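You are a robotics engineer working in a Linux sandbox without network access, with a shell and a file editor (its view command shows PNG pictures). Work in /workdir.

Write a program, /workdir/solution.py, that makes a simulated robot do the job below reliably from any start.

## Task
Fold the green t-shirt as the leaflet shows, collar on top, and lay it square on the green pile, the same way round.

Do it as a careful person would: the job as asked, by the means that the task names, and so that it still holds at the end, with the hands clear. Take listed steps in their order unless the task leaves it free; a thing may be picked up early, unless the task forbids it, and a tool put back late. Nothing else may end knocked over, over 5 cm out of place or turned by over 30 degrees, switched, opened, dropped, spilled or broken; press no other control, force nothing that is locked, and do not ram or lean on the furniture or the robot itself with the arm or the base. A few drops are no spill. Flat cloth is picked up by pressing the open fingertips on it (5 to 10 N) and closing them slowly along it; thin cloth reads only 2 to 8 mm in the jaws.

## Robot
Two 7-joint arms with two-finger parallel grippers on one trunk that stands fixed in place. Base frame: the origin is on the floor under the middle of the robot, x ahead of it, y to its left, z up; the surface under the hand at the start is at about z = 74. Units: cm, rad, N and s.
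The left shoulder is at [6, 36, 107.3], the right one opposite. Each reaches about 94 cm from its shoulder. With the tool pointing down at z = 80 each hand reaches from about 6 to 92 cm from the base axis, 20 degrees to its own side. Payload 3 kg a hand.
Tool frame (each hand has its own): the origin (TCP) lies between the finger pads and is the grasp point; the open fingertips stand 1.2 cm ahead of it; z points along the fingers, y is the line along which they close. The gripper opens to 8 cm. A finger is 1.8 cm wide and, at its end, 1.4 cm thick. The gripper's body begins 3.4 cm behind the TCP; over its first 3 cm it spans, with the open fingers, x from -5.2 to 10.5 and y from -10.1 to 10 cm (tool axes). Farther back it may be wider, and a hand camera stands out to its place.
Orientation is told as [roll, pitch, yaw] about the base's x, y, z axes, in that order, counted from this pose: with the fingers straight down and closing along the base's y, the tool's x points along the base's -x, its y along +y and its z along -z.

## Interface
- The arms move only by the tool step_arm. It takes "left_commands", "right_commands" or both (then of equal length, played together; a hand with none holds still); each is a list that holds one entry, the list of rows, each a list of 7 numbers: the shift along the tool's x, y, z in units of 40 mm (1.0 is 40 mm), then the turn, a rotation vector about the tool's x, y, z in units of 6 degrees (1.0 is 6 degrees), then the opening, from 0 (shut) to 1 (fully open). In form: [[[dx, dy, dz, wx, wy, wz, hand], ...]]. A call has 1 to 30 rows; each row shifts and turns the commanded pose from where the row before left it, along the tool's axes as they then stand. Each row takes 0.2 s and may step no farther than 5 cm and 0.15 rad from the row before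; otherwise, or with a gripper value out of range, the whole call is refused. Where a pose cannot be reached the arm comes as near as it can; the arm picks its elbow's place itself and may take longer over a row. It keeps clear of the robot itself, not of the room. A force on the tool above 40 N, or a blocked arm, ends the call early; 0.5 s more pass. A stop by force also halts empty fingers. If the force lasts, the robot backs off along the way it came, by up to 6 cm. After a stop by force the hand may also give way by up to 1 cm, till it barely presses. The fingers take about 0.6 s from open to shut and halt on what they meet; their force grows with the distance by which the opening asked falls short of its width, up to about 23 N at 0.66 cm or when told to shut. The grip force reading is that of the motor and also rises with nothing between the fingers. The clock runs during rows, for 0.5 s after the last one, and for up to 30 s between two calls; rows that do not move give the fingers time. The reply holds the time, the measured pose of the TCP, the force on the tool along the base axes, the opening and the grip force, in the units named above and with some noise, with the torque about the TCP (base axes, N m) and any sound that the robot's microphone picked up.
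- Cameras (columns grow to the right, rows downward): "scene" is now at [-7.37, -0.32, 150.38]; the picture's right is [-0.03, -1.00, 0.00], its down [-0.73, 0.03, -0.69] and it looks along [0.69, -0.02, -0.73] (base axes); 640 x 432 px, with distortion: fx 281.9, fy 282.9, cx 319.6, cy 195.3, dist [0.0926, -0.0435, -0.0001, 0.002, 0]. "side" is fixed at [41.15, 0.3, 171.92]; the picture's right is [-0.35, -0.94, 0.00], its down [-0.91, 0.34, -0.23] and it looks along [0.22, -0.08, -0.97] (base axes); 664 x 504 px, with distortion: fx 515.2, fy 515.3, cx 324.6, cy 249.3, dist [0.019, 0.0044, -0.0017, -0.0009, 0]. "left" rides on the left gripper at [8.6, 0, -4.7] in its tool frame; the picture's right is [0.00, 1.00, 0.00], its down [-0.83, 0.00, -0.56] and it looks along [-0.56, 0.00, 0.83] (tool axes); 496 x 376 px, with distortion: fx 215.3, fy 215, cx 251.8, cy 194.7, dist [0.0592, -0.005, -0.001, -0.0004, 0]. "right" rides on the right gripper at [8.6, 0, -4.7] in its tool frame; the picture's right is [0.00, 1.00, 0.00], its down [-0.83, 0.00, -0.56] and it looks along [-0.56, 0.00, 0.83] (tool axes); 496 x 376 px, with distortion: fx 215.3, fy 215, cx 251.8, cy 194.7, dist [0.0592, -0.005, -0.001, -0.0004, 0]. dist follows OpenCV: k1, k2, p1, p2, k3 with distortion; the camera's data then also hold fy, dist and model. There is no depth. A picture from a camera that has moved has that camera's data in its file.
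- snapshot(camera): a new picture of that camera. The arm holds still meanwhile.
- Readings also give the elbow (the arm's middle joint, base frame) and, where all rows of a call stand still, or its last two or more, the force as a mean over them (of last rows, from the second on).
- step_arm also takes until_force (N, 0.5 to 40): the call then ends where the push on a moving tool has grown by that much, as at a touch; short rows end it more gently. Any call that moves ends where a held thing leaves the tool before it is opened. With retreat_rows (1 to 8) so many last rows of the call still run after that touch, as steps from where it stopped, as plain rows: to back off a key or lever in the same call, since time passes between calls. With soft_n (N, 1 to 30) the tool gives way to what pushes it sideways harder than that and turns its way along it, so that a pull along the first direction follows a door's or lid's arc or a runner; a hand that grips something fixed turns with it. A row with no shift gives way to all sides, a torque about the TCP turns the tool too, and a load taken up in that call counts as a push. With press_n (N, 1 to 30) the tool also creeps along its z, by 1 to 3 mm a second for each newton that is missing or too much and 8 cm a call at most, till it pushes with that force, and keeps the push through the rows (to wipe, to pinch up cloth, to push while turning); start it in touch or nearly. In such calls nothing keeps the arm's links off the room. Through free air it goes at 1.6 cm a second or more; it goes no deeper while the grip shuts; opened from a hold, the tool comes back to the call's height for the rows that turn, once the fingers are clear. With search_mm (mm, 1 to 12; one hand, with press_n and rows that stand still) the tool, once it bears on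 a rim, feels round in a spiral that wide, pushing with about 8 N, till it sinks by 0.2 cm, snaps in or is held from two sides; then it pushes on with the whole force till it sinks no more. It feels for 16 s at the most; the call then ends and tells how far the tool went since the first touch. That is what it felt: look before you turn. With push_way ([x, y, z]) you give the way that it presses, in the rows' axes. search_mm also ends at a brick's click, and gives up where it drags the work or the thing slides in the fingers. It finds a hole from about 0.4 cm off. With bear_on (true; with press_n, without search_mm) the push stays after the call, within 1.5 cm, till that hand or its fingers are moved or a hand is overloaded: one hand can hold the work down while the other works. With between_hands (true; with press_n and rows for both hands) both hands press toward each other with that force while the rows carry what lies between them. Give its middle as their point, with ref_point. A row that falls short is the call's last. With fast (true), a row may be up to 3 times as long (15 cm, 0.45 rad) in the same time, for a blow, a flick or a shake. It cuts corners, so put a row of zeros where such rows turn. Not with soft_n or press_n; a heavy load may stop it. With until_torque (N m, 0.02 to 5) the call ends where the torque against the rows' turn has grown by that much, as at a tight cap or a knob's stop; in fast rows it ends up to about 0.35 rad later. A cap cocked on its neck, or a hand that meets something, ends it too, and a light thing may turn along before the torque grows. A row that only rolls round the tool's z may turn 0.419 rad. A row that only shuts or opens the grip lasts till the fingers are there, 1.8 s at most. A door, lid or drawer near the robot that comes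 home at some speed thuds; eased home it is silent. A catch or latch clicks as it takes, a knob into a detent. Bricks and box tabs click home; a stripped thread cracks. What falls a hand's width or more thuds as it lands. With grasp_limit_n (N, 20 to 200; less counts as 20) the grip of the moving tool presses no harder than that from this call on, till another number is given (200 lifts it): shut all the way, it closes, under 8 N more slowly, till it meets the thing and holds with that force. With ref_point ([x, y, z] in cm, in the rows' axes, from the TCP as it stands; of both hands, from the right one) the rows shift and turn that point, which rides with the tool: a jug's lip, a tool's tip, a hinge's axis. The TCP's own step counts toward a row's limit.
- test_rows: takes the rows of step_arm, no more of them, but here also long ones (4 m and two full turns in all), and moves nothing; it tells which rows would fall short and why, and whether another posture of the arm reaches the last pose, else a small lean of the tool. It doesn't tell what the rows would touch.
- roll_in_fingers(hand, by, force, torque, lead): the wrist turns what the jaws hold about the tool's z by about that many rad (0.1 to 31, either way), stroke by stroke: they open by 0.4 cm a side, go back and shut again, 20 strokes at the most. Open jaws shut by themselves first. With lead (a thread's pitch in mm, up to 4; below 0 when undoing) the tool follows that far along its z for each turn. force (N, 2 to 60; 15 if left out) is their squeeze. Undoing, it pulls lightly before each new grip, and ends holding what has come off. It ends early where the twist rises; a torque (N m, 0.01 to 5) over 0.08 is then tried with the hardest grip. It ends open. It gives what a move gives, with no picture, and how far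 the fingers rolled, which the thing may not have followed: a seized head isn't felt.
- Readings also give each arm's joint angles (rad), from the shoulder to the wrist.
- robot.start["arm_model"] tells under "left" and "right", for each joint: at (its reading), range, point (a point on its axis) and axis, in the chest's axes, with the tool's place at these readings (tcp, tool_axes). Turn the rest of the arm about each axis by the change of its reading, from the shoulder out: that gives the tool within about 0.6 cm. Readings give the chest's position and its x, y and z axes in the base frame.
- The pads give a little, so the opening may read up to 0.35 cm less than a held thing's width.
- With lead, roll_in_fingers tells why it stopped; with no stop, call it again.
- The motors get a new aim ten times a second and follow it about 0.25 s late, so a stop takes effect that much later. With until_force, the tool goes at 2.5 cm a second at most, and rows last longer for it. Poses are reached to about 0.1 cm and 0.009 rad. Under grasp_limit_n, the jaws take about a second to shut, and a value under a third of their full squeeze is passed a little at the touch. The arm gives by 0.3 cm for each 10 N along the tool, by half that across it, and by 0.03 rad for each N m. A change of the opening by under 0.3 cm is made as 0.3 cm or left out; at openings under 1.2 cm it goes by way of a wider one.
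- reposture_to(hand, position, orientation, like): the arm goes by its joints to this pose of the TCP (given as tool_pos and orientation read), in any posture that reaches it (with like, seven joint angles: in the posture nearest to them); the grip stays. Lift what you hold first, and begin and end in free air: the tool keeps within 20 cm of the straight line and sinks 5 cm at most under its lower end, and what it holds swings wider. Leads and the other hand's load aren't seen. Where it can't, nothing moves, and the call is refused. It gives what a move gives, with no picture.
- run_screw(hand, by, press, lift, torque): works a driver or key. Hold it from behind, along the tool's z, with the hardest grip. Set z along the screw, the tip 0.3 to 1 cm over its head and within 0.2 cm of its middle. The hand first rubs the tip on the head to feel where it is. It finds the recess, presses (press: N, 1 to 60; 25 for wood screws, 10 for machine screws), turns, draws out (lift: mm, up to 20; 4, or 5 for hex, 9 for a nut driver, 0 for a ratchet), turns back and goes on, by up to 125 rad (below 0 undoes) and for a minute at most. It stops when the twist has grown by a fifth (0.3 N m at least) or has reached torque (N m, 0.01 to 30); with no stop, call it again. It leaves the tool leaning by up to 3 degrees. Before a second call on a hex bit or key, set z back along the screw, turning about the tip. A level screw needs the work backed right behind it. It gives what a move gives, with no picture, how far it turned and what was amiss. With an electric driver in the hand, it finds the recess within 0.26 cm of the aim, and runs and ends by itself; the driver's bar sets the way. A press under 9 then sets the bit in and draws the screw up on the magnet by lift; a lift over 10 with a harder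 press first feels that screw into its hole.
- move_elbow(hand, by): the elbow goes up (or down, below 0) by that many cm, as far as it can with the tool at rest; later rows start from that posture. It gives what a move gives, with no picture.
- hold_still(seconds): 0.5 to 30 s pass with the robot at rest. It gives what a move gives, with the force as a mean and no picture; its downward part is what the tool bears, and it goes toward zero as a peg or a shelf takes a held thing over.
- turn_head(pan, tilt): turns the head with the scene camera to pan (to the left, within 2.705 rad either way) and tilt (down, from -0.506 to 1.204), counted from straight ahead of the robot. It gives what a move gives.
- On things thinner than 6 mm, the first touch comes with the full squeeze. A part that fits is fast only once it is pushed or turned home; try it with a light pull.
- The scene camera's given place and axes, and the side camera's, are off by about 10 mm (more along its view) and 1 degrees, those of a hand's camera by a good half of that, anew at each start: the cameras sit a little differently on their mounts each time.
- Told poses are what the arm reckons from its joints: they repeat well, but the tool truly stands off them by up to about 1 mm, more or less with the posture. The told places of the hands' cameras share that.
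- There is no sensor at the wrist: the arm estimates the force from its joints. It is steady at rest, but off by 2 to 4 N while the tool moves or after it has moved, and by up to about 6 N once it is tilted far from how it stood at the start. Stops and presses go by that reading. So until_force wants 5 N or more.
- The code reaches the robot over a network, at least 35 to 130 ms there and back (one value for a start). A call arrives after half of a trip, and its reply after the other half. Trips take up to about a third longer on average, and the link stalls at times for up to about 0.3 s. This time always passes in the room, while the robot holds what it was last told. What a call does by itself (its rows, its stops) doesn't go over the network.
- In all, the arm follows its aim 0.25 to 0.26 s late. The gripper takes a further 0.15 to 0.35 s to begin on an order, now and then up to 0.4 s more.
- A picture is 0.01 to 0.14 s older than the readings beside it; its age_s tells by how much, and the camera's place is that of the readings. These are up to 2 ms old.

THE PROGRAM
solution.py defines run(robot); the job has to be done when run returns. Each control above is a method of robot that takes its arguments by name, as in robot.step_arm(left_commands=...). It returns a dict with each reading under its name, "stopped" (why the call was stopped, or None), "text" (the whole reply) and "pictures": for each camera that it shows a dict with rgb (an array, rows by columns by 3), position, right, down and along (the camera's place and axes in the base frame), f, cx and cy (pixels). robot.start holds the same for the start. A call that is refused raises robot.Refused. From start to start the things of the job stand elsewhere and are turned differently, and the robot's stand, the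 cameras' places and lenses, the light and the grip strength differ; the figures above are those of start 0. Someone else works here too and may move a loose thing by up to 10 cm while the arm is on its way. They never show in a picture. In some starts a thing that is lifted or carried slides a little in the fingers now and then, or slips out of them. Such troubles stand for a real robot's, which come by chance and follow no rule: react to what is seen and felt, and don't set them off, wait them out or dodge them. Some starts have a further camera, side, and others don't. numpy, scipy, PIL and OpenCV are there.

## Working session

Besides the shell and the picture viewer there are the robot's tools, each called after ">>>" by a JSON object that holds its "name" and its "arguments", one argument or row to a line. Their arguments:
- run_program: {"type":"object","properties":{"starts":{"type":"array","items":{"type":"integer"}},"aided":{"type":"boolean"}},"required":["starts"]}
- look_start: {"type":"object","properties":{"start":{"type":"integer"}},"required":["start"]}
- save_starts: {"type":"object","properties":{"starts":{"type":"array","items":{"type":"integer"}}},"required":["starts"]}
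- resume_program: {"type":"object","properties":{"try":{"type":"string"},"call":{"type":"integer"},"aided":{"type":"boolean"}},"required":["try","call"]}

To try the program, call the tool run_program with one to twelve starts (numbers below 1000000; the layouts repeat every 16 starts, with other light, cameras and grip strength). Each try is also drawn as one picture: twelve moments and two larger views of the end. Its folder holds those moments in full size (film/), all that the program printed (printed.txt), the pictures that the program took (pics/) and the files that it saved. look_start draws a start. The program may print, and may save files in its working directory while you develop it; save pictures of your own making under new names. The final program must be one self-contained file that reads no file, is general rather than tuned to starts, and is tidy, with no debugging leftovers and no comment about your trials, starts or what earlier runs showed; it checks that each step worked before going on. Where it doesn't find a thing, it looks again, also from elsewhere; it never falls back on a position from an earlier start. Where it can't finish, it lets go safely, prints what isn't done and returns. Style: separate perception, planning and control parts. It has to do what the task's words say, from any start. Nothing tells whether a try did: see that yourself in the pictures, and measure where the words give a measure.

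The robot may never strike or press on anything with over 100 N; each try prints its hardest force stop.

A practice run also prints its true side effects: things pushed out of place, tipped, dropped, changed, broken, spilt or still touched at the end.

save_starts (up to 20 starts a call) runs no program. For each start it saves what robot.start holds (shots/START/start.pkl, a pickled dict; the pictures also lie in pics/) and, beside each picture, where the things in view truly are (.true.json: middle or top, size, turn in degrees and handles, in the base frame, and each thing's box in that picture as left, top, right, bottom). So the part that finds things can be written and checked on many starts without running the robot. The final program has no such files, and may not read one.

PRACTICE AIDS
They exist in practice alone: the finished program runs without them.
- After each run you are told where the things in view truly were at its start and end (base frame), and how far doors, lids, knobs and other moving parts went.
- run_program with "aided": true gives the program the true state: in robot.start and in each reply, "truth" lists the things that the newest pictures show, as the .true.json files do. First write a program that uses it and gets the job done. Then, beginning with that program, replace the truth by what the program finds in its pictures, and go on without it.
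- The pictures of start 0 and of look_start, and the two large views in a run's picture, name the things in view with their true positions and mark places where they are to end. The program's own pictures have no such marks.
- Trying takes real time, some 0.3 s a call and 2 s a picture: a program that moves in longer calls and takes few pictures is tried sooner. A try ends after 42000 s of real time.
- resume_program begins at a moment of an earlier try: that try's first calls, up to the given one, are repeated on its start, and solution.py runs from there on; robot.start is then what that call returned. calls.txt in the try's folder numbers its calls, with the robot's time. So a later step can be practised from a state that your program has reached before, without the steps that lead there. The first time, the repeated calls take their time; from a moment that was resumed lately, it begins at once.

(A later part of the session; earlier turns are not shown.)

```bash
cd /workdir; sed -n 420,900p solution.py
```

```text
def find_leaflet(view):
    """The foot of the leaflet as a frame (u points behind it), and half its width."""
    chart = Chart(view, (45, -75), (125, 75), TABLE, 0.5)
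    blue = chart.rgb[..., 2]
    white = (blue > 1.5 * np.median(blue[chart.seen])) | (blue > 215)
    for sheet in chart.blobs(grown(grown(white & chart.seen, 2), -2), 400):
        if chart.area(chart.covers(chart.xy[sheet]) & chart.green) < 60:
            continue
        outline = cv2.approxPolyDP(cv2.convexHull(chart.rim(sheet).astype(np.float32)), 1.5, True)[:, 0]
        sides = [(a, b) for a, b in zip(outline, np.roll(outline, 1, 0))
                 if abs(b[1] - a[1]) > max(25, abs(b[0] - a[0]))]
        if sides:
            a, b = sorted(min(sides, key=lambda side: side[0][0] + side[1][0]), key=lambda p: p[1])
            return Frame((a + b) / 2, across(a - b)), float(distance(a, b)) / 2
    raise Trouble('the leaflet is not to be seen')


def find_table_edges(view, pile):
    """x of the table's near edge and y of its right edge, where it turns dark."""
    chart = Chart(view, (8, -85), (pile[0] + 22, 25), TABLE, 0.5)
    x, y = chart.xy[:, 0, 0], chart.xy[0, :, 1]
    light = np.ma.masked_array(chart.rgb[..., 0], ~chart.seen | grown(filled(chart.green), 4))
    wood = np.ma.median(light[x > pile[0] - 8])
    rows = np.ma.median(light[:, y > -20], axis=1).filled(wood)
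    near = max(x[(rows < 0.6 * wood) & (x < pile[0])], default=x[0])
    columns = np.ma.median(light[x > near + 8], axis=0).filled(0)
    return float(near), float(max(y[(columns < 0.55 * wood) & (y < pile[1] - 8)], default=y[0]))


# ---------------------------------------------------------------- planning

SHOULDER = {'left': np.array([6.0, 36.0, 107.3]), 'right': np.array([6.0, -36.0, 107.3])}
YAW_RANGE = {'left': (-3.4, 1.8), 'right': (-1.8, 3.4)}   # counted from the bearing of the tool
EASY_SPAN = (24.0, 68.5)                                  # shoulder to wrist
DOWN = np.diag([-1.0, 1.0, -1.0])
FINGERTIP = 1.2
PINCH_HEIGHT = TABLE + 1.25
FOLD_LOSS = {'first': 1.05, 'second': 0.7}                # what folding a side takes from the width
PACKET_INSET = {'left': 0.7, 'right': 0.3}                # the side that is folded last needs the deeper pinch
ALL_LAYERS = 0.42                                         # a pinch of the packet that reads less has missed some
PUSH_CONE = 0.28                                          # the pile follows a push this far off square
SPLAY = 0.24                                              # lets the hands work side by side
LEAFLET_GAP = 8.3                                         # a pinch keeps this far from the leaflet's foot
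TAPER = 0.045                                             # the folded sides narrow toward the hem, to stay hidden
HEM_LIFT, HEM_DRAG = 22.0, 10.5                           # lifting the hem so high draws the shirt on by so much
LAY_PATH = ((14.0, 27.0), (14.0, 21.0), (7.2, 18.5), (-3.6, 9.0), (-9.3, 3.0))   # (u, height) over the pile


class Pose:
    """Where a hand is to go. At yaw 0 its camera is on the robot's side; `lean` tilts the fingers
    that way by its length; `opening` is in cm. A yaw or opening of None stays as it is."""

    def __init__(self, p, yaw=None, lean=(0.0, 0.0), opening=None):
        self.p, self.yaw, self.lean, self.opening = np.array(p, float), yaw, np.array(lean, float), opening

    def shifted(self, by):
        return Pose(self.p + by, self.yaw, self.lean, self.opening)


def bearing(hand, p):
    return heading(np.asarray(p)[:2] - SHOULDER[hand][:2])


def tool_axes(yaw, lean):
    return spin([lean[1], -lean[0], 0]) @ spin([0, 0, yaw]) @ DOWN


def wrist_span(hand, p, lean):
    """The distance from shoulder to wrist; takes arrays of places and leans."""
    def normed(v):
        return v / np.linalg.norm(v, axis=-1, keepdims=True)

    tilt = np.linalg.norm(lean, axis=-1, keepdims=True)
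    z = np.concatenate([lean * np.sinc(tilt / np.pi), -np.cos(tilt)], -1)
    flange = p - 21.0 * z - SHOULDER[hand]
    out = normed(flange * [1, 1, 0])
    return np.linalg.norm(flange - 8.8 * normed(out - (out * z).sum(-1, keepdims=True) * z), axis=-1)


def strain(hand, p, lean):
    """How far a pose lies outside of the arm's easy reach."""
    span = wrist_span(hand, p, np.asarray(lean, float))
    return np.maximum(0, np.maximum(EASY_SPAN[0] - span, span - EASY_SPAN[1]))


def leaning(hand, p, way, low, high, base=(0.0, 0.0)):
    """The least lean along `way`, within limits and on top of `base`, that brings p into easy reach."""
    amounts = np.r_[0, np.arange(low, high + 0.01, 0.02)]
    leans = base + amounts[:, None] * way
    return leans[np.argmin(strain(hand, np.asarray(p, float), leans) + 0.1 * np.abs(amounts))]


def aloft(hand, p, yaw=None, opening=None):
    """A pose in the air; the nearer the table, the less it may lean."""
    most = np.clip(0.3 + 0.05 * (p[2] - TABLE - 3), 0.3, 0.9)
    return Pose(p, yaw, leaning(hand, p, along(bearing(hand, p)), -most, most), opening)


def pinching(hand, xy, yaw, opening, z=PINCH_HEIGHT):
    """A pose on the cloth; it leans only so that both fingertips stay level."""
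    return Pose(at(xy, z), yaw, leaning(hand, at(xy, z), along(yaw), -0.4, 0.3), opening)


def lifted_off(hand, pose):
    """The way up from the cloth; close to the shoulder it slants outward."""
    high = pose.shifted([0, 0, 9])
    outward = min(8, 1.5 * beyond(EASY_SPAN[0], wrist_span(hand, high.p, high.lean)))
    return [pose.shifted([0, 0, 3]), high.shifted([outward, 0, 0])]


def handy(xy):
    """The left hand, unless the place lies beyond its reach."""
    return 'left' if distance(xy, SHOULDER['left'][:2]) < 80 or xy[1] > 0 else 'right'


def sideways(hand, forward=0.0):
    """The yaw that closes the fingers along `forward` and has the camera on the hand's own side."""
    return forward - SIGN[hand] * np.pi / 2


def parked(hand):
    return Pose([42, 54 * SIGN[hand], 108], 0.25 * SIGN[hand], opening=8)


def viewpoint(hand, target, height, yaw=None):
    """A pose from which the hand's camera looks down on a place from about that height."""
    yaw = bearing(hand, target) if yaw is None else yaw
    p, lean = at(target - 3 * along(yaw), TABLE + height - 7), -0.3 * along(yaw)
    while wrist_span(hand, p, lean) > EASY_SPAN[1]:
        p, lean = p - at(along(yaw), 0), 0.93 * lean
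    while wrist_span(hand, p, lean) < EASY_SPAN[0] + 6:
        p = p + at(along(yaw), 0)
    return Pose(p, yaw, lean, 8)


def calibration_poses(hand, target, count=4):
    """Poses that show the target from well-spread sides and in well-spread parts of the picture."""
    camera, sight = np.array([8.6, 0, -4.7]), np.array([[0, 1, 0], [-0.83, 0, -0.56], [-0.56, 0, 0.83]]).T
    poses, traits = [], []
    for dx, dy, tilt in itertools.product(range(-36, 25, 10), range(-35, 36, 10), (-0.25, 0.25)):
        p = at(target[:2] + [dx, dy], TABLE + 32)
        if p[0] < 28 or distance(p[:2], SHOULDER[hand][:2]) < 36 or distance(p, parked(other(hand)).p) < 30:
            continue
        for yaw in bearing(hand, p) + np.linspace(*(0.75 * np.array(YAW_RANGE[hand])), 8):
            lean = tilt * along(yaw)
            axes = tool_axes(yaw, lean)
            x, y, depth = (target - p - axes @ camera) @ axes @ sight
            if 25 < depth < 46 and abs(x) < 0.5 * depth and -0.35 < y / depth < 0.08 and not strain(hand, p, lean):
                poses.append(Pose(p, yaw, lean, 8))
                traits.append([*along(yaw), 1.5 * x / depth, 2 * y / depth])
    if len(poses) < count:
        raise Trouble('the pile is out of reach')
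    traits = np.array(traits)
    chosen = [int(np.argmax(distance(traits, traits.mean(0))))]
    while len(chosen) < count:
        chosen.append(int(np.argmax(distance(traits[:, None], traits[chosen]).min(1))))
    return sorted((poses[k] for k in chosen), key=lambda pose: -SIGN[hand] * pose.yaw)


def side_by_side(hand, frame, u, v, z, freedom, splay=SPLAY, opening=None):
    """One hand's pose when both work close together, their fingers closing along the frame's axis."""
    p = at(frame.world(u, v), z)
    lean = leaning(hand, p, frame.axis, *freedom, -SIGN[hand] * splay * across(frame.axis))
    return Pose(p, sideways(hand, heading(frame.axis)), lean, opening)


def arc(start, end, bulge, last_height):
    """The points that an edge passes when it is turned over from one place on the table to another."""
    t = np.linspace(0, np.pi, 9)[1:, None]
    heights = PINCH_HEIGHT + bulge * distance(start, end) / 2 * np.sin(t) + (last_height - PINCH_HEIGHT) * t / np.pi
    return np.hstack([start + (end - start) * (1 - np.cos(t)) / 2, heights])


def top_lay(hand, room, hem, y, drop):
    """The way that lays the hanging shirt on the table toward the robot, with its lower end near `hem`."""
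    first = hem[0] + 2
    last = max(first - drop - 6, room.near_edge + 5, 31)
    stops = (first, drop + 4), (first - 14, drop - 10), (last, max(3, drop + 1 - first + last))
    return [aloft(hand, np.array([x, y, TABLE + z])) for x, z in stops]


def hem_lay(hand, start, hem, half):
    """The ways that hang the shirt from its hem and lay it down again, the hem going to just short of `hem`.
    The hands are already on their way forward when the collar end touches down."""
    def stop(back, height):
        p = at(hem + [-back, SIGN[hand] * half], TABLE + height)
        return aloft(hand, p, sideways(hand)) if height > 10 else pinching(hand, p, sideways(hand), None, p[2])

    back = min(48, hem[0] - 14)
    up = [aloft(hand, at(start + [-4, 0], TABLE + 7)), stop(22, 28), stop(back - 6, 48), stop(back, 47)]
    return up, [stop(back - 7, 40), stop(30.5, 29.5), stop(10, 8), stop(1.8, 2.2)]


def strip_width(pile, u):
    """How wide the shirt is to be, so far from its hem, once both sides are folded in."""
    return pile.width + 0.6 - TAPER * (SLEEVE[0] - u)


def side_crease(shape, s, pile, turn):
    """The line along which side s is folded in: the first goes by the shirt's middle, the second by the first."""
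    def point(u):
        width = strip_width(pile, u)
        return shape.world(u, s * (FOLD_LOSS[turn] + (width / 2 if turn == 'first' else width - shape.widths(u) / 2)))

    return Frame(point(0), point(SLEEVE[0]) - point(0))


def side_fold(hand, start, end, forward, at_hem, last_height):
    """Poses above, on and with one end of a side. The hand at the sleeve leans out of the other arm's way."""
    if at_hem:
        grip = pinching(hand, start, forward, 3.0)
        return [grip.shifted([0, 0, 10]), grip] + [aloft(hand, p) for p in arc(start, end, 0.8, last_height)]
    grip = pinching(hand, start, forward - SIGN[hand] * np.pi, 3.0)
    way = [Pose(p, grip.yaw, along(bearing(hand, p)) * min(0.35, 0.06 * (p[2] - TABLE - 2)), opening)
           for p, opening in [(grip.p + [0, 0, 8], 3.0)] + [(p, None) for p in arc(start, end, 0.8, last_height)]]
    return [way[0], grip] + way[1:]


def hem_fold(hand, start, end, forward):
    """Poses above, on and with one corner of the hem. It goes straight up first, which draws the collar end
    well on to the table."""
    frame = Frame((0, 0), along(forward))
    drag = HEM_DRAG * frame.axis
    grip = side_by_side(hand, frame, *frame.local(start), PINCH_HEIGHT + 0.1, (0, 0), 0.1, 3.4)
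    way = [at(start - frame.axis * back, TABLE + z) for back, z in ((0.5, 8), (1, 15), (1, HEM_LIFT))]
    way += list(arc(start + drag, end + drag, 0.85, TABLE + 4)[3:])
    return [grip.shifted([0, 0, 10]), grip] + [side_by_side(hand, frame, *frame.local(p[:2]), p[2], (-0.25, 0.2), 0.1)
                                               for p in way]


def packet_pick(hand, packet, half, deeper):
    """Poses above, on and with one corner of the packet's fold, until the packet hangs from it."""
    frame, v = Frame(packet.origin, -packet.axis), SIGN[hand] * half
    splay, back = np.clip(0.06 + 0.012 * (frame.origin[0] - 42), 0.06, SPLAY), min(12, frame.origin[0] - 36)
    inset = (packet.foot(half) + packet.foot(-half)) / 2 + PACKET_INSET[hand] + deeper
    grip = side_by_side(hand, frame, -inset, v, TABLE + 1.85, (0, 0), splay, 4.6)
    way = [side_by_side(hand, frame, u, v, TABLE + z, (-0.2, 0.6), splay)
           for u, z in ((-1 - back / 4, 9), (-back, 24), (-back, 32))]
    return [grip.shifted([0, 3 * SIGN[hand], 10]), grip] + way


def packet_lay(hand, pile, top, half):
    """The way that lays the hanging packet on the pile, collar end first, and the way off it."""
    lay = [side_by_side(hand, pile, u, SIGN[hand] * half, top + z, (0, min(0.85, 0.2 + 0.04 * z))) for u, z in LAY_PATH]
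    last = lay[-1]
    off = last.p + at(-1.5 * pile.axis, 3.5), last.p + at(4 * pile.axis + 4 * SIGN[hand] * across(pile.axis), 12)
    return lay, [Pose(p, last.yaw, leaning(hand, p, pile.axis, -0.26, 0, last.lean)) for p in off]


def pushing(hand, face, way, loaded):
    """Poses in which the open fingers touch the middle of a side of the pile, to push it along `way`, best first.
    They lean to keep the gripper clear of a shirt that lies on top."""
    middle = bearing(hand, face) + np.mean(YAW_RANGE[hand])
    stances = ((way, 0.2, 2.1), (-way, 0.5, 1.7)) if loaded else ((way, 0, 2), (-way, 0, 2))
    poses = [Pose(at(face - 0.9 * (1 + lean) * way, TABLE + height), middle + wrap(heading(front) - middle),
                  lean * way, 8) for front, lean, height in stances]
    return sorted(poses, key=lambda pose: abs(pose.yaw - middle) - loaded * (along(pose.yaw) @ way))


def pushes(pile, goal):
    """Straight pushes that take the pile toward a goal, best first: (a side's middle, its inward normal, shift)."""
    u, v = pile.local(goal)
    ends, sides = (pile.axis, u, v, pile.length), (across(pile.axis), v, u, pile.width)
    if abs(u) < PUSH_CONE * abs(v) + 1.5:
        order = [sides]
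    elif abs(v) < PUSH_CONE * abs(u) + 1.5:
        order = [ends]
    else:
        order = [ends, sides] if u > 0 else [sides, ends]
    for axis, ahead, _, size in order:
        way = axis * np.sign(ahead)
        aside = np.clip((goal - pile.origin) @ across(way), -PUSH_CONE * abs(ahead), PUSH_CONE * abs(ahead))
        yield pile.origin - way * (size / 2 + 0.4), way, way * abs(ahead) + aside * across(way)


class Room:
    """The free part of the table."""

    def __init__(self, near_edge, right_edge, leaflet, half_width):
        self.near_edge, self.right_edge = near_edge, right_edge
        self.leaflet, self.half_width = leaflet, half_width

    def far_limit(self, low, high):
        """x of the leaflet's foot between two values of y; takes arrays."""
        foot = np.array([self.leaflet.world(0, v) for v in np.linspace(-1, 1, 22) * self.half_width])
        within = (foot[:, 1] > np.asarray(low)[..., None]) & (foot[:, 1] < np.asarray(high)[..., None])
        return np.where(within, foot[:, 0], 120).min(-1)

    def kept_clear(self, spot):
        """The place nearest to `spot` that can be pinched without touching the leaflet."""
        return np.array([min(spot[0], self.far_limit(spot[1] - 5, spot[1] + 5) - LEAFLET_GAP), spot[1]])


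def hem_cost(room, hems):
    """How badly it suits to spread the shirt, collar toward the robot, with the middle of its hem at these places."""
    x, y = hems.T
    gap = room.far_limit(y - 19, y + 19) - x
    cost = 5 * beyond(LEAFLET_GAP - 0.7, gap) + 0.3 * beyond(10, gap)
    cost += 4 * beyond(room.near_edge + SLEEVE[0] + 2.5, x) + 0.4 * beyond(room.near_edge + SHIRT_LENGTH + 1, x)
    for hand in HANDS:
        def radius(back, aside):
            return distance(hems + [-back, SIGN[hand] * aside], SHOULDER[hand][:2])
        cost += 3 * beyond(28, radius(40, 7)) + 0.2 * beyond(34, radius(40, 7))
        cost += 3 * beyond(radius(SLEEVE[0], -SLEEVE[1]), 78) + 3 * beyond(radius(1, 3), 79.5)
    return cost + 0.3 * beyond(x, 72) + 0.03 * np.abs(y)


def pile_cost(room, pile, top, places):
    """How badly it suits to lay the shirt on the pile at these places."""
    cost = np.zeros(len(places))
    for hand in HANDS:
        side = SIGN[hand] * across(pile.axis)
        first, last = (np.insert(places + u * pile.axis + 7 * side, 2, top + z, axis=1)
                       for u, z in (LAY_PATH[0], LAY_PATH[-1]))
        cost += 4 * beyond(wrist_span(hand, first, 0.75 * pile.axis - SPLAY * side), EASY_SPAN[1])
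        cramped = beyond(EASY_SPAN[0], wrist_span(hand, last, -SPLAY * side))
        cost += 0.4 * cramped + 3 * beyond(cramped, 3.5)
    for corner in pile.corners() - pile.origin:
        x, y = (places + corner).T
        cost += 2 * beyond(room.near_edge - 2, x) + 2 * beyond(room.right_edge - 1, y)
        cost += 2 * beyond(x + 6, room.far_limit(y - 4, y + 4))
    return cost


def overlap(pile, places, hems):
    """How far the pile at each place would reach into the room needed by the shirt at each hem."""
    corners = pile.corners() - pile.origin
    rim = np.concatenate([np.linspace(corners[a], corners[b], 5) for a, b in ((0, 1), (1, 3), (3, 2))])
    depth = np.zeros((len(places), len(hems)))
    for point in rim:
        x, y = np.moveaxis((places + point)[:, None] - hems, -1, 0)
        sleeve = np.minimum(y + SLEEVE[1] + 3, 9.5 - np.abs(x + SLEEVE[0]))
        depth = np.maximum(depth, np.maximum(y + SHIRT_WIDTH / 2 + 4.5, sleeve))
    return depth


def lay_out(room, pile, top):
    """Where to spread the shirt and where the pile has to be to take it, moving the pile as little as can be."""
    hems = np.array(list(itertools.product(np.arange(54.0, 78), np.arange(-4.0, 15, 2))))
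    shifts = np.array(list(itertools.product(np.arange(-14.0, 19, 2), np.arange(-32.0, 27, 2))))
    places = pile.origin + shifts @ np.array([pile.axis, across(pile.axis)])
    short, long = np.sort(np.abs(shifts), axis=1).T
    effort = 4.0 * (long > 0) + 3.0 * (short > PUSH_CONE * long) + 0.15 * distance(shifts, 0)
    cost = hem_cost(room, hems) + (pile_cost(room, pile, top, places) + effort)[:, None]
    cost += 4 * overlap(pile, places, hems)
    place, hem = np.unravel_index(np.argmin(cost), cost.shape)
    return hems[hem], places[place]


# ---------------------------------------------------------------- control

class Arms:
    """Turns poses into rows for the robot. A hand's state is (x, y, z, yaw, lean x, lean y, opening)."""

    def __init__(self, robot):
        self.robot, self.reading, self.state = robot, robot.start, {}
        for hand in HANDS:
            self._resume(hand, 0.0 if self.reading[hand + '_grip_force'] > 5 else self.width(hand))

    def position(self, hand):
        return np.array(self.reading[hand + '_tool_pos'], float)

    def width(self, hand):
        return float(self.reading[hand + '_gripper_width'])

    def holds(self, hand):
        return self.state[hand][6] == 0 and self.width(hand) > 0.07

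    def pose(self, hand):
        state = self.state[hand]
        return Pose(state[:3], state[3], state[4:6])

    def _resume(self, hand, opening):
        """Takes the measured pose as the one to go on from."""
        axes = Rotation.from_euler('xyz', self.reading[hand + '_orientation']).as_matrix() @ DOWN
        lean = unit(axes[:2, 2]) * np.arccos(np.clip(-axes[2, 2], -1, 1))
        yaw = heading((tool_axes(0, lean) @ DOWN).T @ axes @ DOWN[:, 0])
        middle = bearing(hand, self.position(hand)) + np.mean(YAW_RANGE[hand])
        self.state[hand] = np.r_[self.position(hand), middle + wrap(yaw - middle), lean, opening]

    def _knots(self, hand, poses):
        knots = [self.state[hand]]
        for pose in poses:
            yaw, opening = knots[-1][[3, 6]]
            knots.append(np.r_[pose.p, yaw if pose.yaw is None else pose.yaw, pose.lean,
                               opening if pose.opening is None else pose.opening])
        return np.array(knots)

    def _timed(self, ways, speed):
        """The hands' states row by row; the hands pass their n-th poses together."""
        knots = {hand: self._knots(hand, poses) for hand, poses in ways.items()}
        steps = np.array([np.diff(k, axis=0) for k in knots.values()])
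        turns = np.abs(steps[..., 3]) + np.linalg.norm(steps[..., 4:6], axis=-1)
        shifts = np.linalg.norm(steps[..., :3], axis=-1)
        spans = np.maximum(shifts / (0.2 * speed), turns / (0.36 if speed > 24 else 0.14))
        marks = np.r_[0, np.cumsum(np.maximum(spans.max(0), 1e-3))]
        pace = np.ones(int(np.ceil(marks[-1])))
        if speed > 6:
            pace = np.r_[0.5, pace[1:], 0.5]
        ticks = np.cumsum(pace) / pace.sum() * marks[-1]
        return {hand: np.stack([np.interp(ticks, marks, part) for part in k.T], 1) for hand, k in knots.items()}

    def _rows(self, hand, states):
        rows = []
        for last, state in zip([self.state[hand], *states], states):
            before, after = tool_axes(last[3], last[4:6]), tool_axes(state[3], state[4:6])
            turn = Rotation.from_matrix(before.T @ after).as_rotvec() / np.radians(6)
            rows.append(np.r_[before.T @ (state[:3] - last[:3]) / 4, turn, np.clip(state[6] / 8, 0, 1)].tolist())
        return rows

    def _play(self, states, **options):
        """Runs the rows and returns why they were cut short, if they were."""
        for i in range(0, len(next(iter(states.values()))), 30):
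            part = {hand: s[i:i + 30] for hand, s in states.items()}
            commands = {hand + '_commands': [self._rows(hand, s)] for hand, s in part.items()}
            self.reading = self.robot.step_arm(**commands, **options)
            stopped = self.reading['stopped'] or ('out of reach' if 'out of reach' in self.reading['text'] else None)
            for hand, s in part.items():
                self.state[hand] = s[-1].copy()
                if stopped or distance(s[-1][:3], self.position(hand)) > 1.0:
                    self._resume(hand, s[-1][6])
            if stopped:
                return stopped
        return None

    def attempt(self, ways, speed=45.0, **options):
        """Leads each hand through its poses; returns why the move was cut short, if it was."""
        if speed > 24:
            options['fast'] = True
        return self._play(self._timed(ways, speed), **options)

    def move(self, ways, speed=45.0):
        """As attempt, but a blocked arm gets a slower second go, and any other stop is trouble."""
        stopped = self.attempt(ways, speed)
        if stopped and 'blocked' in stopped:
            reached = np.argmin(np.sum([[distance(pose.p, self.position(hand)) for pose in poses]
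                                        for hand, poses in ways.items()], axis=0))
            stopped = self.attempt({hand: poses[reached:] for hand, poses in ways.items()}, min(speed, 10))
        if stopped:
            raise Trouble(f'a move was cut short ({stopped})')

    def can_follow(self, ways):
        """Whether the arms could pass through these poses from where they are; moves nothing."""
        rows = {}
        for hand, poses in ways.items():
            knots = self._knots(hand, poses)
            rows[hand + '_commands'] = [self._rows(hand, np.vstack([(knots[0] + knots[1]) / 2, knots[1:]]))]
        return 'fall short' not in self.robot.test_rows(**rows)['text']

    def grip(self, hands, opening):
        self._play({hand: np.array([np.r_[self.state[hand][:6], opening]]) for hand in hands})

    def twisted(self, hand):
        """Whether the arm has drifted far from its plain elbow-up posture."""
        joints = self.reading[hand + '_joint angles']
        out = along(bearing(hand, self.position(hand)))
        swing = (np.array(self.reading[hand + '_elbow'][:2]) - SHOULDER[hand][:2]) @ across(out)
        return abs(joints[4]) > 1.2 or joints[5] < 0.2 or abs(joints[2]) > 0.85 or abs(swing) > 12

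    def reposture(self, hand, pose):
        """Goes to a pose by the joints, ending in the plain posture."""
        out, wrist = -SIGN[hand] * bearing(hand, pose.p), -SIGN[hand] * (bearing(hand, pose.p) - pose.yaw)
        orientation = Rotation.from_matrix(tool_axes(pose.yaw, pose.lean) @ DOWN).as_euler('xyz')
        self.reading = self.robot.reposture_to(hand=hand, position=pose.p.tolist(), orientation=orientation.tolist(),
                                               like=[out, -0.3, 0.0, 2.4, 0.0, 1.1, wrist])
        self._resume(hand, self.state[hand][6])
        if pose.opening not in (None, self.state[hand][6]):
            self.grip([hand], pose.opening)


# ---------------------------------------------------------------- the job

PATIENCE = 950   # no step is begun anew after so many seconds


class Job:
    """The steps of the job, each of which looks, acts and checks."""

    def __init__(self, robot):
        self.robot, self.arms, self.mounts = robot, Arms(robot), {}
        self.top = self.pile = self.first_sight = self.home = self.room = self.hem = self.pile_place = None
```

```bash
cd /workdir; sed -n 900,1347p solution.py
```

```text
        self.top = self.pile = self.first_sight = self.home = self.room = self.hem = self.pile_place = None
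        self.laid, self.leeway = False, 1.0

    def has_time(self):
        return self.arms.reading['clock'] < PATIENCE

    # ---- moving about and looking

    def view(self, camera):
        time.sleep(0.15)
        return View(self.robot.snapshot(camera=camera)['pictures'][camera], camera, self.mounts.get(camera))

    def raised(self, hand, z=TABLE + 13):
        pose = self.arms.pose(hand)
        return pose.shifted([0, 0, max(0, z - pose.p[2])])

    def fly(self, goals):
        """Takes empty hands to poses high over the table, by way of a better posture where one is needed."""
        ways = {}
        for hand, goal in goals.items():
            if distance(goal.p, self.arms.position(hand)) > 1 or self.arms.twisted(hand):
                clear = self.raised(hand, TABLE + 22)
                ways[hand] = [aloft(hand, clear.p + at(8 * unit(goal.p - clear.p)[:2], 0)), goal]
        if ways and any(self.arms.twisted(hand) for hand in ways):
            self.arms.attempt({hand: [self.raised(hand, TABLE + 20)] for hand in ways})
        elif not ways or not self.arms.attempt(ways, 60):
            return
        for hand in sorted(ways, key=lambda hand: -abs(goals[hand].p[1])):
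            try:
                self.arms.reposture(hand, goals[hand])
            except self.robot.Refused:
                self.arms.attempt({hand: ways[hand]}, 40)

    def clear_hands(self):
        self.fly({hand: parked(hand) for hand in HANDS})

    def look(self, hand, target, height=42, yaw=None):
        goals = {hand: viewpoint(hand, target, height, yaw)}
        if not self.arms.holds(other(hand)):
            goals[other(hand)] = parked(other(hand))
        self.fly(goals)
        return self.view(hand)

    def search(self, find):
        """Gives `find` views of the whole table, with the head turned anew for each, till it has what it seeks."""
        self.clear_hands()
        for pan in (0.0, -0.45, 0.45):
            with contextlib.suppress(Trouble):
                return find(self.view('scene'))
            self.robot.turn_head(pan=pan, tilt=0.85)
        try:
            return find(self.view('scene'))
        finally:
            self.robot.turn_head(pan=0.0, tilt=0.85)

    def cloth(self, view, low, high, z):
        return Cloth(view, low, high, self.pile, self.room.leaflet, z)

    def see_cloth(self, hand, target, height=42, thickness=0.6, yaw=None):
        low, high = (max(self.room.near_edge - 12, 8), target[1] - 45), (target[0] + 35, target[1] + 45)
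        return self.cloth(self.look(hand, target, height, yaw), low, high, TABLE + thickness)

    def see_spread(self):
        return self.see_cloth('left', self.hem - [SHIRT_LENGTH / 2, 0])

    # ---- gripping

    def check_hold(self, hands):
        if not all(self.arms.holds(hand) for hand in hands):
            raise Trouble('the cloth is not between the fingers')

    def carry(self, ways, speed):
        """Moves hands that hold the cloth, and checks that they still do."""
        self.arms.move(ways, speed)
        self.check_hold(ways)

    def let_go(self, hands):
        self.arms.grip(hands, 3)
        self.arms.attempt({hand: lifted_off(hand, self.arms.pose(hand)) for hand in hands}, 24)

    def pinch(self, approaches, least=0.0):
        """Presses the open fingertips on the cloth and closes them; takes each hand's pose above and on the cloth.
        Returns whether every hand has got hold of cloth that is at least so thick."""
        self.arms.move({hand: [self.raised(hand), above, grip.shifted([0, 0, 2.8])]
                        for hand, (above, grip) in approaches.items()})
        self.arms.move({hand: [grip] for hand, (_, grip) in approaches.items()}, 4.5)
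        self.arms.grip(approaches, 0)
        if all(self.arms.holds(hand) and self.arms.width(hand) > least for hand in approaches):
            return True
        self.let_go(approaches)
        return False

    def pinch_edge(self, plan, shape, look_again, thickness=0.0):
        """Pinches an edge as `plan` has it for the shirt's outline, and returns the rest of each hand's way.
        After a miss it looks again and pinches farther in."""
        for deeper, least in ((0.0, thickness), (0.6, 0.75 * thickness), (1.3, 0.0)):
            ways = plan(shape, deeper)
            if self.pinch({hand: way[:2] for hand, way in ways.items()}, least):
                return {hand: way[2:] for hand, way in ways.items()}
            shape = look_again(shape)
        raise Trouble('an edge of the shirt cannot be picked up')

    def pinch_by_touch(self, hand, grip, start):
        """As pinch, for cloth of unknown thickness that is no higher than `start`."""
        self.arms.move({hand: [self.raised(hand), grip.shifted([0, 0, TABLE + 17 - grip.p[2]]),
                               grip.shifted([0, 0, start + FINGERTIP - grip.p[2]])]})
        self.arms.attempt({hand: [grip]}, 2.5, until_force=7)
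        self.arms.grip([hand], 0)
        self.arms.move({hand: [self.arms.pose(hand).shifted([0, 0, 5])]}, 20)
        return self.arms.holds(hand)

    def set_down(self):
        """Brings what the hands hold aloft down on the free part of the table, lets go and clears the hands."""
        holding = [hand for hand in HANDS if self.arms.holds(hand)]
        if self.room and any(self.laid or self.arms.position(hand)[2] > TABLE + 15 for hand in holding):
            self.fly({hand: parked(hand) for hand in HANDS if hand not in holding})
            ways = {}
            for hand in holding:
                place = [self.rope_x(), self.hem[1] + 10 * SIGN[hand] * len(holding)]
                high = self.raised(hand, TABLE + 30)
                ways[hand] = [high, aloft(hand, at(place, high.p[2])), aloft(hand, at(place, TABLE + 8))]
            self.arms.attempt(ways, 20)
        self.let_go(HANDS)
        self.clear_hands()

    # ---- getting to know the table

    def survey(self):
        """Finds the pile, tunes the cameras on its print, and decides where to work."""
        self.mounts = {}
        overview, rough = self.search(lambda view: (view, find_pile_roughly(view, PILE_TOP)))
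        near, views = at(rough, PILE_TOP), [overview]
        for hand in ('right', 'left'):
            for pose in calibration_poses(hand, near):
                self.fly({hand: pose, other(hand): parked(other(hand))})
                views.append(self.view(hand))
        self.mounts, self.top = calibrate(views, near)
        self.first_sight = measure_pile(self.look('right', rough, 38), rough, self.top)
        self.pile, self.home = self.first_sight[0], self.first_sight[0].origin
        self.room = self.search(lambda view: Room(*find_table_edges(view, self.home), *find_leaflet(view)))
        self.hem, self.pile_place = lay_out(self.room, self.pile, self.top)

    # ---- sliding the pile

    def see_pile(self):
        view = self.look('right', self.pile.origin, 38)
        if self.laid:
            rim = self.pile.local(measure_stack(view, self.pile, self.top))
            self.pile = self.pile.moved_to(self.pile.world(*np.percentile(rim, [3, 97], axis=0).mean(0)))
            return
        try:
            self.pile = follow_pile(view, self.pile.origin, self.first_sight, self.top)
        except Trouble:
            near = self.search(lambda view: find_pile_roughly(view, self.top))
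            self.pile = follow_pile(self.look('right', near, 38), near, self.first_sight, self.top)

    def check_pile(self):
        """Looks at the pile again; if someone has moved it, that is where it belongs now."""
        before = self.pile.origin
        self.see_pile()
        if distance(before, self.pile.origin) > 3:
            self.home = self.home + self.pile.origin - before
            self.pile_place = lay_out(self.room, self.pile, self.top)[1]

    def push_pile(self, goal):
        """Gives the pile one straight push toward a goal, in the best way that an arm can follow."""
        for (face, way, shift), hand in itertools.product(pushes(self.pile, goal), ('right', 'left')):
            for touch in pushing(hand, face, way, self.laid):
                ready, end = touch.shifted(at(-2.5 * way, 0)), touch.shifted(at(shift, 0))
                approach = [ready.shifted([0, 0, 14]), ready.shifted([0, 0, 2])]
                self.fly({other(hand): parked(other(hand))})
                if self.arms.can_follow({hand: approach + [touch, end]}):
                    self.arms.move({hand: approach})
                    self.arms.attempt({hand: [ready, touch, end]}, 9)
                    end = self.arms.pose(hand)
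                    self.arms.attempt({hand: [end.shifted(at(-2.5 * way, 0.7)), end.shifted(at(-3.5 * way, 13))]}, 20)
                    self.pile = self.pile.moved_to(self.pile.origin + (end.p - touch.p)[:2])
                    return
        raise Trouble('the pile cannot be pushed from any side')

    def slide_pile(self, goal, within):
        for _ in range(4):
            if distance(self.pile.origin, goal) < within:
                return
            self.push_pile(goal)
            self.see_pile()
        if distance(self.pile.origin, goal) > within + 1:
            raise Trouble('the pile does not go where it is pushed')

    def make_room(self):
        if not self.laid:
            with contextlib.suppress(Trouble):
                self.check_pile()
        if overlap(self.pile, self.pile.origin[None], self.hem[None]).max() > 1:
            self.slide_pile(self.pile_place, 2)

    # ---- step 1: spreading the shirt face down

    def rope_x(self):
        """x of the line along which the shirt is drawn out and held up."""
        return float(np.clip(self.hem[0] - 20, 42, 52))

    def trail(self, height, length):
        """The left hand lets the shirt hang, then trails it leftward so that its lowest part lies out to the right."""
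        start = np.array([self.rope_x(), self.hem[1] - 14])
        self.carry({'left': [self.raised('left', TABLE + 18), aloft('left', at(start, TABLE + height))]}, 40)
        self.arms.grip(['left'], 0)
        self.carry({'left': [aloft('left', at(start + [0, length], TABLE + max(6, height + 4 - length)))]}, 28)

    def find_heap(self):
        """The middle of the loose shirt and how high it may be there."""
        table = (self.room.near_edge, -70), (100, 70)
        try:
            near = self.search(lambda view: self.cloth(view, *table, TABLE + 3).middle())
        except Trouble:
            if self.laid:
                return self.pile.origin, self.top + 7
            raise
        return self.cloth(self.look(handy(near), near, 36), near - 25, near + 25, TABLE + 3).middle(), TABLE + 9

    def draw_out(self):
        """Takes the shirt anywhere and lays it out long, which brings one of its ends to light."""
        for depth in (TABLE + 4.4, PINCH_HEIGHT, PINCH_HEIGHT, PINCH_HEIGHT):
            place, height = self.find_heap()
            hand, roomy = handy(place), self.room.far_limit(place[1] - 12, place[1] + 12) > place[0] + 11
            if self.pinch_by_touch(hand, pinching(hand, place, -0.6 * SIGN[hand] * roomy, 8, depth), height):
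                self.laid = False
                if hand == 'left':
                    self.trail(46, 42)
                    return self.arms.grip(['left'], 7)
                self.carry({hand: [self.raised(hand, TABLE + 30)]}, 30)
                self.set_down()
        raise Trouble('the shirt cannot be picked up')

    def take_end(self, hand, way, near):
        """Pinches the part of the shirt that lies farthest along `way`, looking for it around `near`."""
        for inset in (1.1, 1.8, 2.6):
            tip = self.room.kept_clear(self.see_cloth(hand, np.array(near), 34).tip(unit(way), inset))
            if self.pinch_by_touch(hand, pinching(hand, tip, sideways(hand), 3.4, PINCH_HEIGHT - 0.2), TABLE + 3):
                return
        raise Trouble('an end of the shirt cannot be picked up')

    def stretch(self):
        """Holds the shirt up nearly taut between the hands and tells how it hangs."""
        def apart(half):
            return {hand: [aloft(hand, np.array([self.rope_x(), self.hem[1] + SIGN[hand] * half, TABLE + 45]))]
                    for hand in HANDS}

        self.carry(apart(14), 35)
        for _ in range(2):
            if not self.arms.attempt(apart(SLEEVE[1] - 1.7), 2.5, until_force=5):
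                break
        self.check_hold(HANDS)
        return Hanging(self.view('scene'), *map(self.arms.position, HANDS), self.pile, self.top)

    def lay_from_top(self, drop):
        sides = {hand: self.arms.position(hand)[1] - 0.4 * SIGN[hand] for hand in HANDS}
        self.carry({hand: top_lay(hand, self.room, self.hem, y, drop) for hand, y in sides.items()}, 22)

    def hang_by_sleeves(self):
        """Takes two ends of the shirt, then trades them for others till each hand has a sleeve,
        and lays the shirt down. Returns whether it got the sleeves."""
        self.take_end('left', (0, -1), (self.rope_x(), self.hem[1] + 5))
        self.trail(56, 34)
        self.take_end('right', (-0.25, -1), (self.rope_x(), self.hem[1] - 6))
        traded = []
        while True:
            hanging = self.stretch()
            self.lay_from_top(max(hanging.drop, 25))
            if hanging.square or len(traded) == 3:
                self.let_go(HANDS)
                return hanging.square
            hand = other(traded[0]) if traded == 2 * [hanging.wrong_hand] else hanging.wrong_hand
            traded.append(hand)
            self.let_go([hand])
            self.take_end(hand, (1, 0.6 * SIGN[hand]), self.hem + [-12, 8 * SIGN[hand]])

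    def hem_shape(self, cloth, straight):
        shape = cloth.shape(Frame(self.hem, (-1, 0)), straight)
        if abs(shape.width - SHIRT_WIDTH) > 4 or shape.axis[0] > -0.9 or abs(shape.skew) > 0.25:
            raise Trouble('the hem does not lie open')
        return shape

    def lay_from_hem(self, cloth):
        """Lifts the shirt by the corners of its hem and lays it down again, which smooths it."""
        shape = self.hem_shape(cloth, (2, 12))
        spots = {hand: self.room.kept_clear(shape.world(*shape.corner(-SIGN[hand], 0.6, 1.6))) for hand in HANDS}
        grips = {hand: pinching(hand, spot, sideways(hand, heading(-shape.axis)), 3.2) for hand, spot in spots.items()}
        if self.pinch({hand: (grip.shifted([0, 0, 10]), grip) for hand, grip in grips.items()}):
            half = max(distance(*spots.values()), SHIRT_WIDTH - 3.4) / 2
            ways = {hand: hem_lay(hand, spot, self.hem, half) for hand, spot in spots.items()}
            self.carry({hand: way[0] for hand, way in ways.items()}, 30)
            self.carry({hand: way[1] for hand, way in ways.items()}, 22)
            self.let_go(HANDS)

    def is_smooth(self, shape, leeway):
        """Whether the body has its full size and straight edges, and both sleeves stand out from it."""
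        seen_length = min(SHIRT_LENGTH, shape.origin[0] - self.room.near_edge + 1)
        return (abs(shape.width - SHIRT_WIDTH) < 1.6 and shape.scatter < 0.9 and shape.length > seen_length - 2
                and abs(shape.skew) < 0.06 * leeway
                and all(abs(shape.outermost(s, 22)[1]) > SHIRT_WIDTH / 2 + 2.3 / leeway for s in (1, -1)))

    def smooth_out(self):
        """The outline of the opened shirt once it lies smooth, or None if it lies face up or stays creased."""
        cloth = self.see_spread()
        for leeway in (1.0, 1.25, 1.6, 2.0):
            self.lay_from_hem(cloth)
            cloth = self.see_spread()
            if cloth.shows_print:
                break
            shape = self.hem_shape(cloth, BODY)
            if self.is_smooth(shape, leeway):
                return shape
        return None

    def spread(self):
        """Returns the outline of the shirt once it lies smooth and face down with its collar toward the robot."""
        opened = False
        while self.has_time():
            if not opened:
                self.draw_out()
            opened = self.hang_by_sleeves()
            shape = self.smooth_out() if opened else None
            if shape:
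                return shape
        raise Trouble('the shirt does not come to lie smooth and face down')

    # ---- steps 2 and 3: sides and sleeves in, hem up

    def see_folding(self, guess):
        return self.see_spread().shape(guess, BODY)

    def turn_edge(self, plan, shape, speed):
        self.carry(self.pinch_edge(plan, shape, self.see_folding), speed)
        self.let_go(HANDS)

    def fold_side(self, shape, hem_hand, turn):
        """Folds in the side of the given hand, with its sleeve."""
        s, sleeve_height = -SIGN[hem_hand], TABLE + (2.4 if turn == 'first' else 3.2)

        def plan(shape, deeper):
            crease = side_crease(shape, s, self.pile, turn)
            u, v = shape.outermost(s, 22)
            overhang = self.room.near_edge + 1.2 - shape.world(u, v)[0]
            if overhang > 0:
                u, v = u - overhang, shape.side(s, u - overhang)
            spots = {hem_hand: shape.world(*shape.corner(s, 1.7 + 1.5 * deeper, 0.7 + deeper)),
                     other(hem_hand): shape.world(u, v - s * (0.9 + deeper / 2))}
            return {hand: side_fold(hand, spot, crease.mirrored(spot), heading(-shape.axis), hand == hem_hand,
                                    TABLE + 2.1 if hand == hem_hand else sleeve_height) for hand, spot in spots.items()}

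        width = strip_width(self.pile, np.mean(BODY))
        if turn == 'first':
            width = (width + shape.width) / 2
        self.turn_edge(plan, shape, 20)
        shape = self.see_folding(shape)
        if abs(shape.width - width) > 1.8 or abs(shape.outermost(s, 0)[1]) > shape.widths(SLEEVE[0]) / 2 + 1.8:
            raise Trouble('a side of the shirt is not folded in neatly')
        return shape

    def fold_hem(self, strip):
        """Folds the hem up to the collar, so that the packet is as long as the pile."""
        line = SHIRT_LENGTH - self.pile.length - 1.4

        def plan(shape, deeper):
            ways = {}
            for hand in HANDS:
                u, v = shape.local(self.room.kept_clear(shape.world(*shape.corner(-SIGN[hand], 0.9 + deeper, 1.9))))
                v = np.sign(v) * max(abs(v), 7)
                ways[hand] = hem_fold(hand, shape.world(u, v), shape.world(2 * line - u, v), heading(-shape.axis))
            return ways

        self.turn_edge(plan, strip, 19)
        packet = self.see_packet(strip)
        if abs(packet.width - self.pile.width) > 2.2 or abs(packet.length - self.pile.length - 0.8) > 2.2:
            raise Trouble('the hem is not folded up neatly')
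        return packet

    def see_packet(self, guess):
        """The folded shirt is thick, so it is looked at along its middle line."""
        return self.see_cloth('left', self.hem - [29 - HEM_DRAG, 0], 34, 2.0, 0.0).shape(guess, (2.5, 13))

    # ---- step 4: turning it over on to the pile

    def turn_over(self, packet):
        """Lifts the packet by its fold and lays it face up on the pile, the same way round."""
        self.check_pile()
        self.slide_pile(self.pile_place, 1.5)
        self.clear_hands()
        half = max(packet.width / 2 - 1.4, 7.3)

        def plan(shape, deeper):
            return {hand: packet_pick(hand, shape, half, deeper) for hand in HANDS}

        self.carry(self.pinch_edge(plan, packet, self.see_packet, ALL_LAYERS), 23)
        ways = {hand: packet_lay(hand, self.pile, self.top, half) for hand in HANDS}
        self.laid = True
        self.carry({hand: lay[:1] for hand, (lay, _) in ways.items()}, 23)
        self.arms.grip(HANDS, 0)
        self.carry({hand: lay[1:] for hand, (lay, _) in ways.items()}, 15)
        self.arms.grip(HANDS, 3)
        self.arms.attempt({hand: off for hand, (_, off) in ways.items()}, 20)

    def check_stack(self):
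        """Looks at how the shirt lies on the pile; the first go is held to a closer measure than later ones."""
        view = self.look('right', self.pile.origin)
        rim = self.pile.local(measure_stack(view, self.pile, self.top))
        overhangs = np.array([rim.max(0), -rim.min(0)]) - [self.pile.length / 2, self.pile.width / 2]
        measured, print_on_pile = self.first_sight
        askew = wrap(heading(find_print(view, self.pile.origin, self.top + 2).axis) - heading(self.pile.axis)
                     - heading(print_on_pile.axis) + heading(measured.axis))
        allowed, self.leeway = self.leeway, 1.15
        if max(overhangs.max() / 2.4, overhangs.sum(0).max() / 3.6, abs(askew) / 0.14) > allowed:
            raise Trouble('the shirt does not lie square on the pile')

    def fold_and_stack(self):
        self.make_room()
        shape = self.fold_side(self.spread(), 'right', 'first')
        strip = self.fold_side(shape, 'left', 'second')
        self.turn_over(self.fold_hem(strip))
        self.check_stack()

    def persist(self, step, tries, undone):
        """Runs a step until it succeeds, clearing the hands after each failure. Returns whether it did."""
        failures = Trouble, self.robot.Refused, ValueError, IndexError, cv2.error
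        for _ in range(tries):
            try:
                step()
                return True
            except failures as failure:
                print(f'{step.__name__}: {failure}')
            with contextlib.suppress(*failures):
                self.set_down()
            if not self.has_time():
                break
        print(f'Not done: {undone}.')
        return False

    def put_pile_back(self):
        self.slide_pile(self.home, 2.2)


def run(robot):
    job = Job(robot)
    if job.persist(job.survey, 3, 'the shirt is not folded, as the pile or the leaflet was not found'):
        job.persist(job.fold_and_stack, 6, 'the shirt does not lie neatly folded on the pile')
        job.persist(job.put_pile_back, 2, 'the pile is not back in its place')
    job.persist(job.clear_hands, 1, 'the hands are not clear')
```

View /workdir/runs/026_start109/pics/596_right.png

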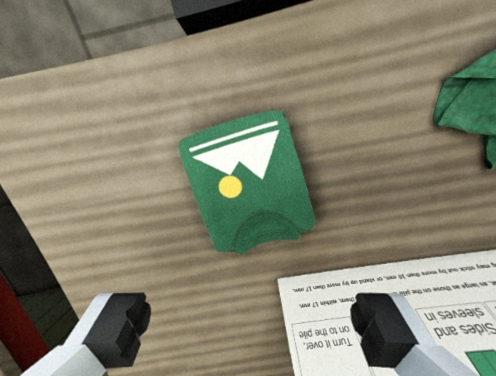

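```bash
cd /workdir; ls dev | head -100; ls *.md NOTES* 2>/dev/null; python3 - <<'E'
from PIL import Image
im=Image.open('runs/026_start109/film.png'); print(im.size)
a=im.crop((1030,770,1225,1000)).rotate(180).resize((780,920),Image.LANCZOS)
b=im.crop((310,685,455,785)).resize((1015,700),Image.LANCZOS)
o=Image.new('RGB',(1800,920)); o.paste(a,(0,0)); o.paste(b,(785,0)); o.save('dev/leaf_a.png')
E
for s in 100 101 102 103 104 105 106 107 108 110 111; do ls runs/026_start$s/pics | grep png | tail -5 | tr '\n' ' '; echo; done; cat runs/026_start100/pics/000_right.json
```

```text
ctl.py
devlog.py
e1.py
e10.py
e11.py
e2.py
e3.py
e4.py
e5.py
e6.py
e6lib.py
e7.py
e8.py
e9.py
ed.py
ev.py
exlib.py
fake.py
fs.py
kin0.py
lib.py
lib0.py
mk.sh
p1.py
p2.py
p3.py
p4.py
per.py
per2.py
pk.py
pk2.py
show.py
sl.py
sm.py
solution_026.py
t.py
t10.py
t11.py
t12.py
t13.py
t14.py
t15.py
t16.py
t17.py
t18.py
t19.py
t2.py
t20.py
t21.py
t22.py
t3.py
t4.py
t5.py
t6.py
t7.py
t8.py
t9.py
v1.py
v3.py
viz.py
vp.py
vz.py
x1.py
zdev.py
(1280, 1000)
152_left.png 154_right.png 168_right.png 175_right.png 181_right.png 
148_right.png 157_left.png 170_right.png 176_right.png 183_right.png 
101_left.png 111_left.png 125_left.png 128_right.png 142_right.png 
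118_left.png 132_left.png 134_right.png 148_right.png 155_right.png 
122_left.png 136_left.png 139_right.png 149_right.png 163_right.png 
124_left.png 127_right.png 133_right.png 147_right.png 154_right.png 
224_left.png 237_left.png 240_right.png 253_right.png 261_right.png 
240_left.png 242_right.png 255_right.png 262_right.png 268_right.png 
099_left.png 108_left.png 118_left.png 120_right.png 134_right.png 
361_left.png 363_right.png 376_right.png 382_right.png 388_right.png 
291_right.png 298_right.png 311_right.png 317_right.png 324_right.png 
{"position": [54.58, -1.13, 110.83], "right": [0.0024, 1.0, -0.0001], "down": [0.8275, -0.0019, 0.5615], "along": [0.5615, -0.0014, -0.8275], "f": 215.3, "cx": 251.8, "cy": 194.7, "fy": 215.0, "dist": [0.0592, -0.005, -0.001, -0.0004, 0], "model": "radial", "age_s": 0.033}
```

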